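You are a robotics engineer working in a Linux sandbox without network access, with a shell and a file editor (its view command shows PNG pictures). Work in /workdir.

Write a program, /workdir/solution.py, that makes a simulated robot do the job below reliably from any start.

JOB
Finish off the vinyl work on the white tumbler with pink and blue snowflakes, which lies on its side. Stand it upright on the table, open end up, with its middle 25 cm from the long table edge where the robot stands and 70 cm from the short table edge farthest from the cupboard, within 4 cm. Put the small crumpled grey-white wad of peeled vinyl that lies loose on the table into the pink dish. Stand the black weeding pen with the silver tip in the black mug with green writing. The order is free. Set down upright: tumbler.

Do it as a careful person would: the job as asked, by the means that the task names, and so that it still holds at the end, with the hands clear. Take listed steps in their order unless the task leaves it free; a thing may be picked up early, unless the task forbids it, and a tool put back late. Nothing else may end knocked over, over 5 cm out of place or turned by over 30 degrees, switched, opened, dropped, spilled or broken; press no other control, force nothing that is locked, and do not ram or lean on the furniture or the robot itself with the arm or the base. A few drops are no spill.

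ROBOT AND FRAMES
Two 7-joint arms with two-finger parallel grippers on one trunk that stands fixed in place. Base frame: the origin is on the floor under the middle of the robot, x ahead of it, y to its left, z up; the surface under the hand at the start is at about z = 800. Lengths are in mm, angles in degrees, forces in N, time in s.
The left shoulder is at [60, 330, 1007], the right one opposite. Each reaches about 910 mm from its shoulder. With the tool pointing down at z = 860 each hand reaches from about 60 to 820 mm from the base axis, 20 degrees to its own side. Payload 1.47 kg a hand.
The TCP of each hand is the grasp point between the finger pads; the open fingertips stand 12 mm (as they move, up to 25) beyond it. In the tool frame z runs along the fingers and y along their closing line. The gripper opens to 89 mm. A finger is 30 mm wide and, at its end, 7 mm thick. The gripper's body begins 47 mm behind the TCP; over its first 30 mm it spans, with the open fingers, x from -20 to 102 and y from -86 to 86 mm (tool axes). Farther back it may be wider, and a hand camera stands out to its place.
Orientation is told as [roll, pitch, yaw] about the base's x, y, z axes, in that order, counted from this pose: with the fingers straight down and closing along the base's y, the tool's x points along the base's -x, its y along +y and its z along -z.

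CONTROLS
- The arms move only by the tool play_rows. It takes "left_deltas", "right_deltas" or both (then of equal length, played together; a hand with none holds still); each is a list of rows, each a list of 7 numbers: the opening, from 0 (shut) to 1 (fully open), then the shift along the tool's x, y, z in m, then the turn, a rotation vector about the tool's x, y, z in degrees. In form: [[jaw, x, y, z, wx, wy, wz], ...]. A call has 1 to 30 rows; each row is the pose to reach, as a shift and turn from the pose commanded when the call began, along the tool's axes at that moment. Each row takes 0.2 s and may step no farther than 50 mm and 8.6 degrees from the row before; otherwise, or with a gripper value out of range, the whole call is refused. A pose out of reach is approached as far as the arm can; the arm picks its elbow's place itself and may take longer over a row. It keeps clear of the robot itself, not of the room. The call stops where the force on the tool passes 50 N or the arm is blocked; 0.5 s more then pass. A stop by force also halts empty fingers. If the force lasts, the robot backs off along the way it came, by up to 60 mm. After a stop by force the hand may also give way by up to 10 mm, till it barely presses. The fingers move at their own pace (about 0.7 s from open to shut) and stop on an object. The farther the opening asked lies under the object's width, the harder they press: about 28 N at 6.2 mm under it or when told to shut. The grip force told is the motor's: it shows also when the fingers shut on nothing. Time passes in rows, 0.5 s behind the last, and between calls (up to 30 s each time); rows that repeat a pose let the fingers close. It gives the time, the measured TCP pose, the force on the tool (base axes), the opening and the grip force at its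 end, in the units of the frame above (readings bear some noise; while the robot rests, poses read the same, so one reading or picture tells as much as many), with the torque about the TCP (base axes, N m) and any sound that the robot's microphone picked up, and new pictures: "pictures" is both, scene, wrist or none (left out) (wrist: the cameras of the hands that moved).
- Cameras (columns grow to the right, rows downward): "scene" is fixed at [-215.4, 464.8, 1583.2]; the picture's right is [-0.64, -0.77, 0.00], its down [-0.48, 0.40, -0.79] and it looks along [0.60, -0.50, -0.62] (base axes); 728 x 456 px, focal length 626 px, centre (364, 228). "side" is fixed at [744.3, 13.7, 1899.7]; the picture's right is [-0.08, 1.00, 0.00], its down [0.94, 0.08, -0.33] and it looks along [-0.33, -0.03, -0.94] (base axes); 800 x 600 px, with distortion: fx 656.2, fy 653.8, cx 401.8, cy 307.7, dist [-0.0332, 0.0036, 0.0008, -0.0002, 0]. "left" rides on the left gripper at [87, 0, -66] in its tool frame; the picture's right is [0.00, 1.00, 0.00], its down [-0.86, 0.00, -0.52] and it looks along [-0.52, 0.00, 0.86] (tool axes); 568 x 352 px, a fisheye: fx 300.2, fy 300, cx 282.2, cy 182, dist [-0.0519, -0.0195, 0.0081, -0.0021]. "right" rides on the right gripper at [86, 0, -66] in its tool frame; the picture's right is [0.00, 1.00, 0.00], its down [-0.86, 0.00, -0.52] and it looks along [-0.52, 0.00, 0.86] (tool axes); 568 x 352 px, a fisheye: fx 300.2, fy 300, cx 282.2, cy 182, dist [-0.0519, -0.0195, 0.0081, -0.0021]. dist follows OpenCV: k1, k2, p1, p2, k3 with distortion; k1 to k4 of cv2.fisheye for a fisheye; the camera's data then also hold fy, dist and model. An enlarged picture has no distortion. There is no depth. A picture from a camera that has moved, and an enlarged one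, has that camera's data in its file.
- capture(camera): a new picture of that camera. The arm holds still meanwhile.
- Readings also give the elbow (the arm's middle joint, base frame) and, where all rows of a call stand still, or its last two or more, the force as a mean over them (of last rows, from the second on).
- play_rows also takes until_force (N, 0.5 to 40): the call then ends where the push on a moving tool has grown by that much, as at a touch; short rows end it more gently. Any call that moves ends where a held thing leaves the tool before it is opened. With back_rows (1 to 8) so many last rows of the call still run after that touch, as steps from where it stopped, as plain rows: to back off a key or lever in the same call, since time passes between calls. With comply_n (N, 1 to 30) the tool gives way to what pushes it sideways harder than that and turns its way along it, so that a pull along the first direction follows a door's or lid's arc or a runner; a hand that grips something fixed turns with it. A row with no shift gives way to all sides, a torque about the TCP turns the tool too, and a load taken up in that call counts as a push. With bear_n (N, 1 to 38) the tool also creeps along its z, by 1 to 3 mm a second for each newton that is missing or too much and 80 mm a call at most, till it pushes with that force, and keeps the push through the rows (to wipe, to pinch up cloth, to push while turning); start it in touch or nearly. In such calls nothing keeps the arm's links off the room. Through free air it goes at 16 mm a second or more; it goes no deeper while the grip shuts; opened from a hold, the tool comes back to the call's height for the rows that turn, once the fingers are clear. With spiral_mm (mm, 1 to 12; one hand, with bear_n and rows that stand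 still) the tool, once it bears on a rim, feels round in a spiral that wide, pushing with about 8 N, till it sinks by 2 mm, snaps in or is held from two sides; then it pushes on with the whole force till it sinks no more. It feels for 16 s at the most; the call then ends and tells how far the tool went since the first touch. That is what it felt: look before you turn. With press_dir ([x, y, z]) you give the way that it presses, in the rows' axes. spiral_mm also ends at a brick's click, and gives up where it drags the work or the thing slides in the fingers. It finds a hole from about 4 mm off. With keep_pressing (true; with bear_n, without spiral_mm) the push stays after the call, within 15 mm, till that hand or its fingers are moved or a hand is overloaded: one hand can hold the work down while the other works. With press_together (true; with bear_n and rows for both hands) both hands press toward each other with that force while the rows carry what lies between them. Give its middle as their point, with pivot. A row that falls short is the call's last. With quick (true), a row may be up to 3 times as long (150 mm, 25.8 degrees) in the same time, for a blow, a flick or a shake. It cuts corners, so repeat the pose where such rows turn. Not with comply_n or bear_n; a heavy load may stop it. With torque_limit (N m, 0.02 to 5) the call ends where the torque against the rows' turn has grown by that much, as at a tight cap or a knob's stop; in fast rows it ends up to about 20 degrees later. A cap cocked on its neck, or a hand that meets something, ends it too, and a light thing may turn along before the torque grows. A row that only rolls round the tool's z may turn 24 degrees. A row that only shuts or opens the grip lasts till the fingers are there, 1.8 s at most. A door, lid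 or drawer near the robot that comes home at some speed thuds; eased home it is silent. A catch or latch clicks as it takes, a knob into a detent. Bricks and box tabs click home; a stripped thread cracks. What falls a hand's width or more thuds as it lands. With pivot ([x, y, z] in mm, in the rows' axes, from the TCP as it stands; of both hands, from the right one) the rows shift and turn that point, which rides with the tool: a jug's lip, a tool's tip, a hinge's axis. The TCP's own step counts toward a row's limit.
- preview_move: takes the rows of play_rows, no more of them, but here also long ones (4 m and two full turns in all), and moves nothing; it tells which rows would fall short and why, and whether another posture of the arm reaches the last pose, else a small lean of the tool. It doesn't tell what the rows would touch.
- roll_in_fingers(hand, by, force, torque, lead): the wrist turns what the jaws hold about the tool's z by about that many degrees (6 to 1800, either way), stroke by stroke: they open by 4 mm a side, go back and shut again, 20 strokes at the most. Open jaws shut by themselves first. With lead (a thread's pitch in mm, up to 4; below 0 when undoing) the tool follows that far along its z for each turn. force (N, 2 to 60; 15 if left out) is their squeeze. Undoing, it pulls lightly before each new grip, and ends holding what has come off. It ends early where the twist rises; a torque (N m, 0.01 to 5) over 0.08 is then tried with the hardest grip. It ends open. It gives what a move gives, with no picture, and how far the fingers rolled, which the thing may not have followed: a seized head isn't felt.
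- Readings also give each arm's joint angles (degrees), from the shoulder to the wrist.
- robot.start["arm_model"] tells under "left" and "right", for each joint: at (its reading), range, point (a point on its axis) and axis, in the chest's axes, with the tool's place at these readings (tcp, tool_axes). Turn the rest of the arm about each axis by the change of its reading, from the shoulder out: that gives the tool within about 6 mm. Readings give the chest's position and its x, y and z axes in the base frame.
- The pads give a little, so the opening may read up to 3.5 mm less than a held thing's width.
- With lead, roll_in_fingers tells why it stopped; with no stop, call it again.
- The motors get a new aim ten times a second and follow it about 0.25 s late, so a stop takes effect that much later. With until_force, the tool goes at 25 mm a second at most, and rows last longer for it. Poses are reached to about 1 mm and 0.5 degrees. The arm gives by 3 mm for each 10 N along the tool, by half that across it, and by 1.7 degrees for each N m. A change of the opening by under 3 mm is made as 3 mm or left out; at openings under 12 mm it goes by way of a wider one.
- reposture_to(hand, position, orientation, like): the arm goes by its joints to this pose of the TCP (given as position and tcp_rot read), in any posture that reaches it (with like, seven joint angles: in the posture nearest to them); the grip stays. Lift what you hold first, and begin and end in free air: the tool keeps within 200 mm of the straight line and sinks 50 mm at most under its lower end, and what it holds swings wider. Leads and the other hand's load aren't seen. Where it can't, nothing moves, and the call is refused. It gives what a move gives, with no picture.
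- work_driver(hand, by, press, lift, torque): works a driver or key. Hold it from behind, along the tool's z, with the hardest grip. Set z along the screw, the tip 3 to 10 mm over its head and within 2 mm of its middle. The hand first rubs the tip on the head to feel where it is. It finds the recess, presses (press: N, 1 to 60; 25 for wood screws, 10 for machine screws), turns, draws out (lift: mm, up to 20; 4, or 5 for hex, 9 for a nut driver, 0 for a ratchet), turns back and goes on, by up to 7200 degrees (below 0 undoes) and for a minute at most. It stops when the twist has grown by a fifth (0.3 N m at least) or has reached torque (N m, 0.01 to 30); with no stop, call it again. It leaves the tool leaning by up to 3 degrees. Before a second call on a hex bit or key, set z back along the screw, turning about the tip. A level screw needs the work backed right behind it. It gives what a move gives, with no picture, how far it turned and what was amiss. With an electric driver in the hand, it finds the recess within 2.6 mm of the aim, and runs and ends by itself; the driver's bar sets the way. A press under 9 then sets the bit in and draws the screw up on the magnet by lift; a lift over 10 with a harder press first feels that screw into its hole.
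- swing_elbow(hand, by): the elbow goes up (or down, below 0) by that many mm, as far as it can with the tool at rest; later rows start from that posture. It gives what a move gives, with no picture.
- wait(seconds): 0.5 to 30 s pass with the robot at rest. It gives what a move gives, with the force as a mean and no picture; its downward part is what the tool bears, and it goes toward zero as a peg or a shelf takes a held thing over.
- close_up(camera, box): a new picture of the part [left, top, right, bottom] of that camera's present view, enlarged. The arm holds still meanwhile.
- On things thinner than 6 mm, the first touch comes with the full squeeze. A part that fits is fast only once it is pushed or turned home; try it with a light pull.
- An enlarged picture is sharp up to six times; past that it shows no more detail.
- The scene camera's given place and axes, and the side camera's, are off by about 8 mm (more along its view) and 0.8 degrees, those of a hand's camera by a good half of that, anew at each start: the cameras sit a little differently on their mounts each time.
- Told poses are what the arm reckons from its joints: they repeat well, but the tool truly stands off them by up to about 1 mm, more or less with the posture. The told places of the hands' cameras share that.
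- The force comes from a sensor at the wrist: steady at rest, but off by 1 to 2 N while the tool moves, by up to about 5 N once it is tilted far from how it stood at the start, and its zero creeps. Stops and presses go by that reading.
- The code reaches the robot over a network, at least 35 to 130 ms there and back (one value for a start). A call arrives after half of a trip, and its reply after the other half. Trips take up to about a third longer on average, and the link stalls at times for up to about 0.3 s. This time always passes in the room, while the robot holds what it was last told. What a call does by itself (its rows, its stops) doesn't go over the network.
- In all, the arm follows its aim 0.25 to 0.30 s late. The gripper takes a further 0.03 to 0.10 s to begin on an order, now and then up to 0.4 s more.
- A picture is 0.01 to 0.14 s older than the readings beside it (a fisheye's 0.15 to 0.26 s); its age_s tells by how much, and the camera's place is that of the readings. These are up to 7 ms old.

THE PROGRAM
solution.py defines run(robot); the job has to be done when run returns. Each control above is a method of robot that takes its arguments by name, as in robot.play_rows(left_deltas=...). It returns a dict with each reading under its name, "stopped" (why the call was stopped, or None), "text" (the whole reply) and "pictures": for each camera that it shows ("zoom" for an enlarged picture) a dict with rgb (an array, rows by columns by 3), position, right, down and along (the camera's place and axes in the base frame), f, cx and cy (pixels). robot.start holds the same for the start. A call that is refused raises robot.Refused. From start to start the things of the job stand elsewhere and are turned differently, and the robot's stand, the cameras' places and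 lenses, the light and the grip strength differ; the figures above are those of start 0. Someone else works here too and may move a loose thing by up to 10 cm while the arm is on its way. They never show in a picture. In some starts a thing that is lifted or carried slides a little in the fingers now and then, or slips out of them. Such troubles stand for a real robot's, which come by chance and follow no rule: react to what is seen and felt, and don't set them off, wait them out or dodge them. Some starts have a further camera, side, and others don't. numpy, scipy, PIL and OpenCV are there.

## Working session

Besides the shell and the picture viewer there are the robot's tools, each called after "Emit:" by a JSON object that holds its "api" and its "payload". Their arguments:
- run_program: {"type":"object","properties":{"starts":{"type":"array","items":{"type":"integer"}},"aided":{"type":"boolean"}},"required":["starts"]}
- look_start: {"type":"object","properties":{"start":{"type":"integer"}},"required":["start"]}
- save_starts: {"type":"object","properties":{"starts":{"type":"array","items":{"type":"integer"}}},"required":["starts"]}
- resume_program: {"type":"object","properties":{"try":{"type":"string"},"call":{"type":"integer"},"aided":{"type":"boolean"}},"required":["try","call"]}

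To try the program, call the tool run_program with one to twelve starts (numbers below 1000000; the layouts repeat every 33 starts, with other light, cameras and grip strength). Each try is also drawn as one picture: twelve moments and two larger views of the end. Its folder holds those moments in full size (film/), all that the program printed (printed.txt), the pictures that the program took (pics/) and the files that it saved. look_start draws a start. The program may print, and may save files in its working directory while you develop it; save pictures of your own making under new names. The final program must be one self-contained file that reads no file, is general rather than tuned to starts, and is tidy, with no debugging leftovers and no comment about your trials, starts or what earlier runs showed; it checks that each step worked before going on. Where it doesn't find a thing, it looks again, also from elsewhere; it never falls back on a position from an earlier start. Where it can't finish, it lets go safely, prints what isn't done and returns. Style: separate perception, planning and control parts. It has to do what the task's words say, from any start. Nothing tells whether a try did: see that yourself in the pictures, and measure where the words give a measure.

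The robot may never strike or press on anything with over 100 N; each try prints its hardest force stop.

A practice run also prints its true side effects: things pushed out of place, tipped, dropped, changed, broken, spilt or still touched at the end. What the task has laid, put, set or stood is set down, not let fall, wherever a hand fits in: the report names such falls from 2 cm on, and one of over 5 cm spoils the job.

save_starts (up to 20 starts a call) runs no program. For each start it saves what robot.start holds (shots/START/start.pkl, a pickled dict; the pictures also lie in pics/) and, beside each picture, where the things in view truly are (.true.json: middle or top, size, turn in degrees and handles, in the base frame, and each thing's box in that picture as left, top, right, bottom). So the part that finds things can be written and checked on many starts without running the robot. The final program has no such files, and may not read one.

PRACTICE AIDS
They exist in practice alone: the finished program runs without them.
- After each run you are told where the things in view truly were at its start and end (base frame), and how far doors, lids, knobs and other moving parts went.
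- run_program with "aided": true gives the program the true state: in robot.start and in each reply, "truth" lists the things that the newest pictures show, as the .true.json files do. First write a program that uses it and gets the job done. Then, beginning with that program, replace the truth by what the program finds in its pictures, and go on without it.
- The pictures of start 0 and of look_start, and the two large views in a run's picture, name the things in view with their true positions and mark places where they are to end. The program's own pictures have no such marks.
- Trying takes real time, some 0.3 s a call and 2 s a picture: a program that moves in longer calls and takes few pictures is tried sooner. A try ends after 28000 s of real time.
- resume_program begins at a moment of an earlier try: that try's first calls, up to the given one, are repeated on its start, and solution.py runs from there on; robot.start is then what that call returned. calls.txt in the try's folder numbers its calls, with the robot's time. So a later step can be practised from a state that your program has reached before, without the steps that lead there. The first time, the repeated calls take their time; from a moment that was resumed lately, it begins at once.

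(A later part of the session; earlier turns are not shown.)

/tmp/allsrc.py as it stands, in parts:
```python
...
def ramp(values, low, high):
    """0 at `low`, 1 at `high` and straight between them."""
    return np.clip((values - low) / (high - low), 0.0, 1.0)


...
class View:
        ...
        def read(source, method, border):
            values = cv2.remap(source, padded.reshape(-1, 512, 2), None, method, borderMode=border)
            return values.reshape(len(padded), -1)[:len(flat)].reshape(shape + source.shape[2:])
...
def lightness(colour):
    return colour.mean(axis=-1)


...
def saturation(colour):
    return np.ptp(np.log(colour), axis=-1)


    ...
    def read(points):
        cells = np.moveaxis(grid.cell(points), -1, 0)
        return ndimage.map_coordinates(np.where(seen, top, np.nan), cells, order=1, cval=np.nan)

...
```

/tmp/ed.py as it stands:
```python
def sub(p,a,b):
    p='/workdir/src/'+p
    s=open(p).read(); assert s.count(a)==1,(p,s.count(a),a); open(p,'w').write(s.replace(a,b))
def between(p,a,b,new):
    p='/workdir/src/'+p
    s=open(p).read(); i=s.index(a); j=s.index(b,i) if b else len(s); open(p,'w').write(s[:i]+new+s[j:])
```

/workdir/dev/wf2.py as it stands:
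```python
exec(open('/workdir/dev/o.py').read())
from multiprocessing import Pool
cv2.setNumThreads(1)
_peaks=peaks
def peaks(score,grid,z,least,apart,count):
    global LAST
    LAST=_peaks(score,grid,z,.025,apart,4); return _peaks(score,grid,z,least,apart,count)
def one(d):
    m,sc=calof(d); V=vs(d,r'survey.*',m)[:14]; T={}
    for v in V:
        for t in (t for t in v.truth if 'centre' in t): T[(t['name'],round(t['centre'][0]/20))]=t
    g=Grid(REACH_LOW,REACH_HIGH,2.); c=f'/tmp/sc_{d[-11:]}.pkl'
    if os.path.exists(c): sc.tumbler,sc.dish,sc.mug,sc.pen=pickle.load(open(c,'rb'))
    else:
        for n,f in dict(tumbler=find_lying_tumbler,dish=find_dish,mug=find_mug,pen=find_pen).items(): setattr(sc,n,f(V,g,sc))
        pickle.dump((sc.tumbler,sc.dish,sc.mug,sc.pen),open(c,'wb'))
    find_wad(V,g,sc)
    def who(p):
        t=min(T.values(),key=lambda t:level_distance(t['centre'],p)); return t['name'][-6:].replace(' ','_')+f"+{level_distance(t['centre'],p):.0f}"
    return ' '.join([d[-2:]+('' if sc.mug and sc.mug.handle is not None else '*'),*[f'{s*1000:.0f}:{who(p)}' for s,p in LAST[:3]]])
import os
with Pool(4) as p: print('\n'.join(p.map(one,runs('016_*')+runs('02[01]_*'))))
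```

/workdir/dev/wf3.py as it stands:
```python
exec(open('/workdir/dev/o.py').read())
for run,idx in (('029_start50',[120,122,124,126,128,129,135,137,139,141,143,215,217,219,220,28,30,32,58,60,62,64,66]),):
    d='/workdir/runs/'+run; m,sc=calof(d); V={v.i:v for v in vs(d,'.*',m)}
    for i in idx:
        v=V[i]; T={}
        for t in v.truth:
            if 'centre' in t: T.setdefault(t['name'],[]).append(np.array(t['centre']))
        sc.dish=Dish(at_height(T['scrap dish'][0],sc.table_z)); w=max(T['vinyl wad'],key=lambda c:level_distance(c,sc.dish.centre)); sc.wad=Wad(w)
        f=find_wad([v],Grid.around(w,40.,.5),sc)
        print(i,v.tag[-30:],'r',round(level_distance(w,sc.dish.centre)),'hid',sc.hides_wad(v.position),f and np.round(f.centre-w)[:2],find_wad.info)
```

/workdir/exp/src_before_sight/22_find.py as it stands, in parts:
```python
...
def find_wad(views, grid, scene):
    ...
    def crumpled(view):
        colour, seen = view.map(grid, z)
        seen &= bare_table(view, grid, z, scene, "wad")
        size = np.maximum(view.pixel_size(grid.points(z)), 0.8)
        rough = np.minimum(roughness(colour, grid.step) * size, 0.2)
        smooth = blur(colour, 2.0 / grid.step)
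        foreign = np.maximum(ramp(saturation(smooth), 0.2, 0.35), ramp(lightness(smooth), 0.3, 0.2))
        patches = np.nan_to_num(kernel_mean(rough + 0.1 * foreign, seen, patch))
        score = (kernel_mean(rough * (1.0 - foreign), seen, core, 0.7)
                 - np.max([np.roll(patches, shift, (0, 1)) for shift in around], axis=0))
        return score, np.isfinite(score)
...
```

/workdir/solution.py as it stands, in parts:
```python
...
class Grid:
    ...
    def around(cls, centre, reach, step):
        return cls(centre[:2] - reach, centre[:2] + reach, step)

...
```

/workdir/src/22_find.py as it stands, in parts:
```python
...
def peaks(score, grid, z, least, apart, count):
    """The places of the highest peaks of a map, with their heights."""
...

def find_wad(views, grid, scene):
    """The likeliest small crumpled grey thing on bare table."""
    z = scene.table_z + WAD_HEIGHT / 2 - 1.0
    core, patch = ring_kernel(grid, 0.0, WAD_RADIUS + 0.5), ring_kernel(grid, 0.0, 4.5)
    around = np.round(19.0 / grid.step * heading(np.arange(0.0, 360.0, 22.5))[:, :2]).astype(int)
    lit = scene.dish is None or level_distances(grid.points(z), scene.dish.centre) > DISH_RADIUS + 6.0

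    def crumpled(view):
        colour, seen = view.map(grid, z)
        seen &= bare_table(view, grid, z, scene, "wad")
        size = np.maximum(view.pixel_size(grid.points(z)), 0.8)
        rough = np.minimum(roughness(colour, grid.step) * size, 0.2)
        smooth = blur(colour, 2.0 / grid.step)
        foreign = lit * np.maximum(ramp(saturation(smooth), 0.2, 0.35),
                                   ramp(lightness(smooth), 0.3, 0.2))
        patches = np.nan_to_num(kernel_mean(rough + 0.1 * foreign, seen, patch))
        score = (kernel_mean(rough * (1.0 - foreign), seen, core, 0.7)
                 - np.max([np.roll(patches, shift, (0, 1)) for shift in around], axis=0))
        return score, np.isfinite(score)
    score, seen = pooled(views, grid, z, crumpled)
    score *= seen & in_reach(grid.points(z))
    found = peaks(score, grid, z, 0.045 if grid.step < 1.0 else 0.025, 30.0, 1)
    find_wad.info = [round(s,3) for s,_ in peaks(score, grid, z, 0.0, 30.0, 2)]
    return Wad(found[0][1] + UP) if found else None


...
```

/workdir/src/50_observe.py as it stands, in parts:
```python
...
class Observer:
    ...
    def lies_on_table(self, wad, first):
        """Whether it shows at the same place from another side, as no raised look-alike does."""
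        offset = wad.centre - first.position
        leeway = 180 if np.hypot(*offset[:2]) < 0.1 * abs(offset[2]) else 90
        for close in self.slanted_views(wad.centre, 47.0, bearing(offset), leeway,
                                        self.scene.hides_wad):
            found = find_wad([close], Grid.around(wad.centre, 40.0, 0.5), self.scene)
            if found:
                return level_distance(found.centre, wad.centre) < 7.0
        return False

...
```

```bash
cd /workdir; cat > /tmp/e.py <<'EOF'
exec(open('/workdir/dev/ed.py').read())
sub('22_find.py','''        foreign = lit * np.maximum(ramp(saturation(smooth), 0.2, 0.35),
                                   ramp(lightness(smooth), 0.3, 0.2))
''','''        foreign = np.maximum(ramp(saturation(smooth), 0.2, 0.35),
                             ramp(lightness(smooth), 0.3, 0.2) * lit)
''')
EOF
python3 /tmp/e.py; python3 dev/wf3.py | head -15; python3 dev/wf2.py > /tmp/new.txt; mv src /tmp/src_new; cp -r exp/src_before_sight src; python3 dev/wf2.py > /tmp/old.txt; rm -r src; mv /tmp/src_new src; diff /tmp/old.txt /tmp/new.txt
```

```text
120 prepare/wad/examine/zoom r 64 hid True [-2.  3.] [0.089, 0.019]
122 wad/examine/lies_on_table/zoom r 64 hid False None [0.034]
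124 wad/examine/lies_on_table/zoom r 64 hid False None [0.041]
126 wad/examine/lies_on_table/zoom r 64 hid False [ 0. -1.] [0.053, 0.002]
128 wad/examine/lies_on_table/zoom r 64 hid True [-5.  0.] [0.088, 0.022]
129 take r 64 hid True None [0.021, 0.005]
135 prepare/wad/examine/zoom r 64 hid False [0. 0.] [0.086, 0.003]
137 wad/examine/lies_on_table/zoom r 64 hid True None [0.004, 0.001]
139 wad/examine/lies_on_table/zoom r 64 hid True None [0.002]
141 wad/examine/lies_on_table/zoom r 64 hid False None [0.044]
143 wad/examine/lies_on_table/zoom r 64 hid False None [0.039]
215 prepare/wad/examine/zoom r 64 hid False [-2.  4.] [0.074]
217 wad/examine/lies_on_table/zoom r 64 hid False [-1.  0.] [0.059, 0.006]
219 wad/examine/lies_on_table/zoom r 64 hid False [4. 4.] [0.061, 0.004]
220 take r 64 hid True None [0.004, 0.003]
12c12
< 37 81:yl_wad+1 34:umbler+90 26:ng_pen+57
---
> 37 81:yl_wad+1 34:umbler+90 30:p_dish+50
15c15
< 40 76:yl_wad+1 26:yl_wad+39
---
> 40 76:yl_wad+1 28:p_dish+44 26:yl_wad+39
```

```bash
cd /workdir; cat > /tmp/e.py <<'EOF'
exec(open('/workdir/dev/ed.py').read())
sub('22_find.py','def find_wad(views, grid, scene):','def find_wad(views, grid, scene, least=None):')
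sub('22_find.py','''    found = peaks(score, grid, z, 0.045 if grid.step < 1.0 else 0.025, 30.0, 1)''','''    found = peaks(score, grid, z, least or (0.045 if grid.step < 1.0 else 0.025), 30.0, 1)''')
sub('50_observe.py','''Grid.around(wad.centre, 40.0, 0.5), self.scene)''','''Grid.around(wad.centre, 40.0, 0.5), self.scene, least=0.03)''')
EOF
python3 /tmp/e.py; cat exp/spy.py; cat src/*.py exp/spy.py exp/rim.py > solution.py; python3 -c "import solution"
```

```text
# ---- dev logging ----
import pickle, time, sys, traceback
np.set_printoptions(precision=1,suppress=True,linewidth=200)
LOGF=open('trace.txt','w'); LOG=[]; TR=[None]; T0=time.time()
def say(*a): print(*a,file=LOGF,flush=True)
NAMES={'wad':'vinyl wad','pen':'weeding pen','tumbler':'snowflake tumbler','dish':'scrap dish','mug':'steel mug'}
class Spy:
    def __init__(s,r): s.r=r; s.start=r.start; s.Refused=r.Refused; s.n=0; s.truth=[]
    def __getattr__(s,n):
        def f(**k):
            s.n+=1
            try: o=getattr(s.r,n)(**k)
            except s.Refused as e: say('  #',s.n,n,'REFUSED',str(e)[:200]); raise
            s.truth=o.get('truth',s.truth)
            if n in('play_rows','reposture_to'):
                h=k.get('hand') or ('left' if 'left_deltas' in k else 'right')
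                say('  #',s.n,o['t'],n[:4],h[0],len(k.get(h+'_deltas',[])),o[h+'_position'],'F',o[h+'_ft_force'],'w',o[h+'_grip_width'],o[h+'_finger_force'],(o['stopped'] or '')[:90],*[l for l in o['text'].split('\n') if not l.startswith(('left','right','chest','t:','truth','stop'))])
                t=TR[0]
                if t and t.trail and t.side==h and 'truth' in o and t.hands.opening[h]==0:
                    P=read_pose(o,h); T=[x for x in o['truth'] if x['name']==NAMES[t.name]]
                    if T: x=min(T,key=lambda x:np.linalg.norm(P.p-x['centre'])); say('     IN',t.name,P.to_tool(x['centre']),'tilt',x['tilt'],'z',x['foot_top_z'][0])
            if n=='preview_move' and 'every row' not in o['text']: say('  #',s.n,'preview',o['text'][:260])
            return o
        return f
def brief(x):
    if isinstance(x,Rod): return f'Rod{x.centre} b{bearing(x.axis):.0f} z{x.axis[2]:.2f}'
    if isinstance(x,Mug): return f'Mug{x.centre} h{x.handle}'
    if isinstance(x,(Wad,Dish)): return f'{x.centre}'
    if isinstance(x,Pose): return f'P{x.p} x{bearing(x.axes[:,0]):.0f} z{bearing(x.axes[:,2]):.0f} t{np.degrees(np.arccos(-x.axes[2,2])):.0f}'
    if isinstance(x,(Grasp,Put)): return f'{type(x).__name__} {brief(x.pose)} o{x.opening}'
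    if isinstance(x,(float,np.floating)): return f'{x:.3g}'
    if isinstance(x,np.ndarray): return str(x) if x.size<13 else '..'
    if isinstance(x,(tuple,list)): return '('+' '.join(map(brief,x))+')' if len(x)<7 and not any(isinstance(e,list) and len(e)>4 for e in x) else '('+' '.join(brief(e) for e in x if not isinstance(e,list))[:150]+')' if isinstance(x,tuple) else f'[{len(x)}]'
    if isinstance(x,(View,Grid,Scene)): return ''
    return str(x)[:40]
def logged(fn,name,args=False):
    def g(*a,**k):
        t=time.time(); G=globals().get(name,fn); r=fn(*a,**k); info=getattr(G,'info','')
        say(name,*([brief(x) for x in a if isinstance(x,(str,Pose))] if args else []),'->',brief(r),brief(info),f'{time.time()-t:.1f}s' if time.time()-t>1 else ''); return r
    return g
for n in('calibrate','find_edges','find_dish','find_mug','find_pen','find_wad','find_wad_under_rim','find_lying_tumbler','find_standing_tumbler','foot_is_open','dish_contents','tumbler_is_unmoved','tumbler_in_hand','slide_by_print','slide_by_mouth','pen_end_error','pen_is_in_mug','shows_print'):
    globals()[n]=logged(globals()[n],n)
for k in FINDERS: FINDERS[k]=globals()[FINDERS[k].__name__]
for c,ns in((Planner,('pick','nudge')),(Observer,('confirm','lies_on_table','sees_wad_under_rim','mug_is_unmoved','is_in_place')),(Hands,('lower_to_touch',)),(Transfer,('carry_to_place',))):
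    for n in ns: setattr(c,n,logged(getattr(c,n),n,True))
_travel=Pilot.travel
def travel(s,side,goal):
    r=_travel(s,side,goal)
    if not r: say('TRAVEL FAILED',side,brief(goal))
    return r
Pilot.travel=travel
_route=Planner.route
def route(s,**k):
    r=_route(s,**k)
    if not r: say('NO ROUTE',k['side'],brief(k['start']),brief(k['goal']))
    return r
Planner.route=route
_view=Observer.view
def view(s,side,picture=None):
    f=sys._getframe(1); names=[]
    while f and f.f_code.co_name not in('attempt','work'): names.append(f.f_code.co_name); nm=f.f_locals.get('name'); names+=[nm] if isinstance(nm,str) and nm not in names else []; f=f.f_back
    tag='/'.join(n for n in names[::-1] if n not in('view','view_from','views_of','look_down','<listcomp>','g','run','trun','locate','succeeds','<genexpr>'))
    picture=picture or s.hands.picture(side)
    LOG.append(dict(tag=tag,cam=side,pic=picture,st={k:v for k,v in s.hands.readings.items() if k not in('pictures','text')}))
    T=[t for t in s.hands.robot.truth if t['name'] in NAMES.values()]
    say('VIEW',len(LOG)-1,side,tag,*([f"{t['name'][-4:]}{[int(v) for v in t['centre']]}{int(t['yaw'])}/{t['tilt']}".replace(' ','') for t in T] if 'sweep' not in tag and 'zoom' not in tag else []))
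    return _view(s,side,picture)
Observer.view=view
_trun=Transfer.run
def trun(s):
    TR[0]=s; say('=====',s.name)
    try: _trun(s)
    except Exception as e: say('SETBACK',repr(e)); raise
Transfer.run=trun
def run(robot):
    job=Job(Spy(robot))
    try: job.work()
    finally:
        pickle.dump(LOG,open('log.pkl','wb'))
        pickle.dump(({s:(c.mount,c.tint) for s,c in job.observer.cameras.items()},job.scene.table_z,(job.scene.long_edge,job.scene.short_edge)),open('cal.pkl','wb'))
        job.finish(); say('real',time.time()-T0)
```

Emit:
{"api": "run_program", "payload": {"starts": [50,47,41], "aided": true}}

```text
start 50: the program ran to its end; ended at 550 s after 488 calls; force stops 0; side effects: none; picture: runs/030_start50/film.png
truly, at the start (base frame, mm): snowflake tumbler middle [638.0, 163.0, 837.0], turned -112.0 degrees; craft table top [630.0, 150.0, 800.0], turned -90.0 degrees; vinyl wad middle [277.0, 204.0, 806.0], turned -47.0 degrees; scrap dish middle [416.0, 33.0, 815.0], turned 46.0 degrees; weeding pen middle [248.0, 9.0, 807.0], turned -90.0 degrees; steel mug middle [469.0, -137.0, 844.0], turned 86.0 degrees; vinyl overhang middle [542.0, 201.0, 836.0], its own corners [[538.0, 202.0, 800.0], [538.0, 202.0, 800.0], [546.0, 199.0, 800.0], [546.0, 199.0, 800.0]], 39% lying open; weeding pen button middle [315.0, 10.0, 806.0], slid to -0.0 (shut 0.0, open 5.0); resin ball middle [502.0, 479.0, 823.0], turned -90.0 degrees; vinyl wad middle [426.0, 44.0, 811.0], turned 46.0 degrees; eye bolt middle [550.0, 484.0, 808.0], turned 100.0 degrees; long vinyl strip middle [603.0, 149.0, 812.0], its own corners [[644.0, 120.0, 826.0], [550.0, 185.0, 802.0], [554.0, 189.0, 801.0], [645.0, 121.0, 821.0]], 100% lying open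; tumbler cradle middle [545.0, -270.0, 821.0], turned -90.0 degrees; resin ball middle [620.0, 473.0, 826.0], turned -90.0 degrees
truly, at the end (base frame, mm): snowflake tumbler middle [638.0, 163.0, 837.0], turned -112.0 degrees; craft table top [630.0, 150.0, 800.0], turned -90.0 degrees; vinyl wad middle [408.0, 80.0, 806.0], turned 82.0 degrees; scrap dish middle [438.0, 17.0, 815.0], turned 43.0 degrees; weeding pen middle [248.0, 9.0, 807.0], turned -90.0 degrees; steel mug middle [469.0, -137.0, 844.0], turned 86.0 degrees; epoxy cup middle [485.0, 650.0, 831.0], turned -90.0 degrees; resin ball middle [502.0, 479.0, 823.0], turned -90.0 degrees; microfibre cloth middle [543.0, -608.0, 803.0], its own corners [[466.0, -533.0, 803.0], [470.0, -680.0, 805.0], [617.0, -680.0, 804.0], [613.0, -533.0, 803.0]], 100% lying open; eye bolt middle [550.0, 484.0, 808.0], turned 100.0 degrees; paint brush middle [545.0, -480.0, 804.0], turned -2.0 degrees; vinyl squeegee middle [490.0, -401.0, 805.0], turned -82.0 degrees; epoxy brush middle [465.0, 840.0, 804.0], turned -87.0 degrees; heat gun switch middle [639.0, 735.0, 857.0], turned to -12.0 degrees (shut -12.0, open 12.0); resin ball middle [620.0, 473.0, 826.0], turned -90.0 degrees; heat gun middle [613.0, 735.0, 827.0], turned -90.0 degrees
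truly, parts that move: weeding pen button slides from 0 (shut) to 5 (open) mm: -0 at the start, -0 to -0 on the way, -0 at the end; UV lamp key slides from 0 (shut) to 2 (open) mm: -0 at the start, -0 to -0 on the way, -0 at the end; heat gun switch turns from -12 (shut) to 12 (open) degrees: -12 at the start, -12 to -12 on the way, -12 at the end; kitchen scale tare button slides from 0 (shut) to 2 (open) mm: -0 at the start, -0 to -0 on the way, -0 at the end; epoxy hardener pump slides from 0 (shut) to 16 (open) mm: -0 at the start, -0 to -0 on the way, -0 at the end
wad r [50, 15]
Setback: test
Setback: the wad was not found
Setback: the wad is no longer where it was
Setback: the wad slipped out of the fingers
NOT done: put the wad of vinyl into the pink dish

start 47: the program ran to its end; ended at 289 s after 189 calls; force stops 0; side effects: none; picture: runs/030_start47/film.png
truly, at the start (base frame, mm): snowflake tumbler middle [638.0, 113.0, 837.0], turned -112.0 degrees; craft table top [630.0, 100.0, 800.0], turned -90.0 degrees; vinyl wad middle [319.0, 120.0, 806.0], turned -16.0 degrees; scrap dish middle [467.0, -94.0, 815.0], turned -1.0 degrees; weeding pen middle [248.0, -41.0, 807.0], turned -90.0 degrees; steel mug middle [232.0, -199.0, 844.0], turned -56.0 degrees; vinyl overhang middle [542.0, 151.0, 836.0], its own corners [[537.0, 152.0, 800.0], [538.0, 152.0, 800.0], [546.0, 149.0, 800.0], [546.0, 149.0, 800.0]], 39% lying open; vinyl wad middle [482.0, -94.0, 811.0], turned -1.0 degrees
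truly, at the end (base frame, mm): snowflake tumbler middle [638.0, 113.0, 837.0], turned -112.0 degrees; vinyl wad middle [442.0, -45.0, 806.0], turned 64.0 degrees; scrap dish middle [467.0, -94.0, 815.0], turned -1.0 degrees; weeding pen middle [248.0, -41.0, 807.0], turned -90.0 degrees; steel mug middle [232.0, -199.0, 844.0], turned -56.0 degrees; vinyl overhang middle [542.0, 151.0, 836.0], its own corners [[537.0, 152.0, 800.0], [538.0, 152.0, 800.0], [546.0, 149.0, 800.0], [546.0, 149.0, 800.0]], 39% lying open; resin ball middle [502.0, 429.0, 823.0], turned -90.0 degrees; epoxy cup middle [485.0, 600.0, 831.0], turned -90.0 degrees; short vinyl strip middle [619.0, 148.0, 814.0], its own corners [[572.0, 179.0, 834.0], [666.0, 114.0, 802.0], [663.0, 110.0, 800.0], [569.0, 179.0, 829.0]], 100% lying open; eye bolt middle [550.0, 434.0, 808.0], turned 100.0 degrees; epoxy brush middle [465.0, 790.0, 804.0], turned -87.0 degrees; vinyl wad middle [482.0, -94.0, 811.0], turned -1.0 degrees; resin ball middle [620.0, 423.0, 826.0], turned -90.0 degrees; heat gun switch middle [639.0, 685.0, 857.0], turned to -12.0 degrees (shut -12.0, open 12.0); heat gun middle [613.0, 685.0, 827.0], turned -90.0 degrees; tool tray middle [609.0, 454.0, 804.0], turned -77.0 degrees
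truly, parts that move: UV lamp key slides from 0 (shut) to 2 (open) mm: -0 at the start, -0 to -0 on the way, -0 at the end; heat gun switch turns from -12 (shut) to 12 (open) degrees: -12 at the start, -12 to -12 on the way, -12 at the end; weeding pen button slides from 0 (shut) to 5 (open) mm: -0 at the start, -0 to -0 on the way, -0 at the end; kitchen scale tare button slides from 0 (shut) to 2 (open) mm: -0 at the start, -0 to -0 on the way, -0 at the end
Setback: the fingers did not close on the wad
Setback: the wad began to roll between the fingers
wad r [55, 15]
Setback: test
Setback: the dish was not found
Setback: the dish was not found
Setback: the dish was not found
NOT done: put the wad of vinyl into the pink dish

start 41: the program ran to its end; ended at 795 s after 720 calls; force stops 0; side effects: none; picture: runs/030_start41/film.png
truly, at the start (base frame, mm): snowflake tumbler middle [688.0, 113.0, 837.0], turned -112.0 degrees; craft table top [680.0, 100.0, 800.0], turned -90.0 degrees; vinyl wad middle [246.0, 270.0, 806.0], turned 12.0 degrees; scrap dish middle [454.0, 28.0, 815.0], turned 69.0 degrees; weeding pen middle [298.0, -41.0, 807.0], turned -90.0 degrees; steel mug middle [368.0, -222.0, 844.0], turned 132.0 degrees; vinyl wad middle [459.0, 42.0, 811.0], turned 69.0 degrees; vinyl overhang middle [592.0, 151.0, 836.0], its own corners [[587.0, 152.0, 800.0], [588.0, 152.0, 800.0], [596.0, 149.0, 800.0], [596.0, 149.0, 800.0]], 39% lying open
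truly, at the end (base frame, mm): snowflake tumbler middle [688.0, 113.0, 837.0], turned -112.0 degrees; craft table top [680.0, 100.0, 800.0], turned -90.0 degrees; vinyl wad middle [424.0, 67.0, 806.0], turned -22.0 degrees; scrap dish middle [470.0, 11.0, 815.0], turned 69.0 degrees; weeding pen middle [298.0, -41.0, 807.0], turned -90.0 degrees; steel mug middle [368.0, -222.0, 844.0], turned 132.0 degrees; epoxy cup middle [535.0, 600.0, 831.0], turned -90.0 degrees; resin ball middle [552.0, 429.0, 823.0], turned -90.0 degrees; vinyl squeegee middle [540.0, -451.0, 805.0], turned -82.0 degrees; epoxy brush middle [515.0, 790.0, 804.0], turned -87.0 degrees; paint brush middle [595.0, -530.0, 804.0], turned -2.0 degrees; microfibre cloth middle [593.0, -658.0, 803.0], its own corners [[516.0, -583.0, 803.0], [520.0, -730.0, 805.0], [667.0, -730.0, 804.0], [663.0, -583.0, 803.0]], 100% lying open; eye bolt middle [600.0, 434.0, 808.0], turned 100.0 degrees
truly, parts that move: heat gun switch turns from -12 (shut) to 12 (open) degrees: -12 at the start, -12 to -12 on the way, -12 at the end; weeding pen button slides from 0 (shut) to 5 (open) mm: -0 at the start, -0 to -0 on the way, -0 at the end; kitchen scale tare button slides from 0 (shut) to 2 (open) mm: -0 at the start, -0 to -0 on the way, -0 at the end
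Setback: the wad began to roll between the fingers
Setback: the wad was not found
wad r [49, 15]
Setback: test
Setback: the wad was not found
NOT done: put the wad of vinyl into the pink dish
```

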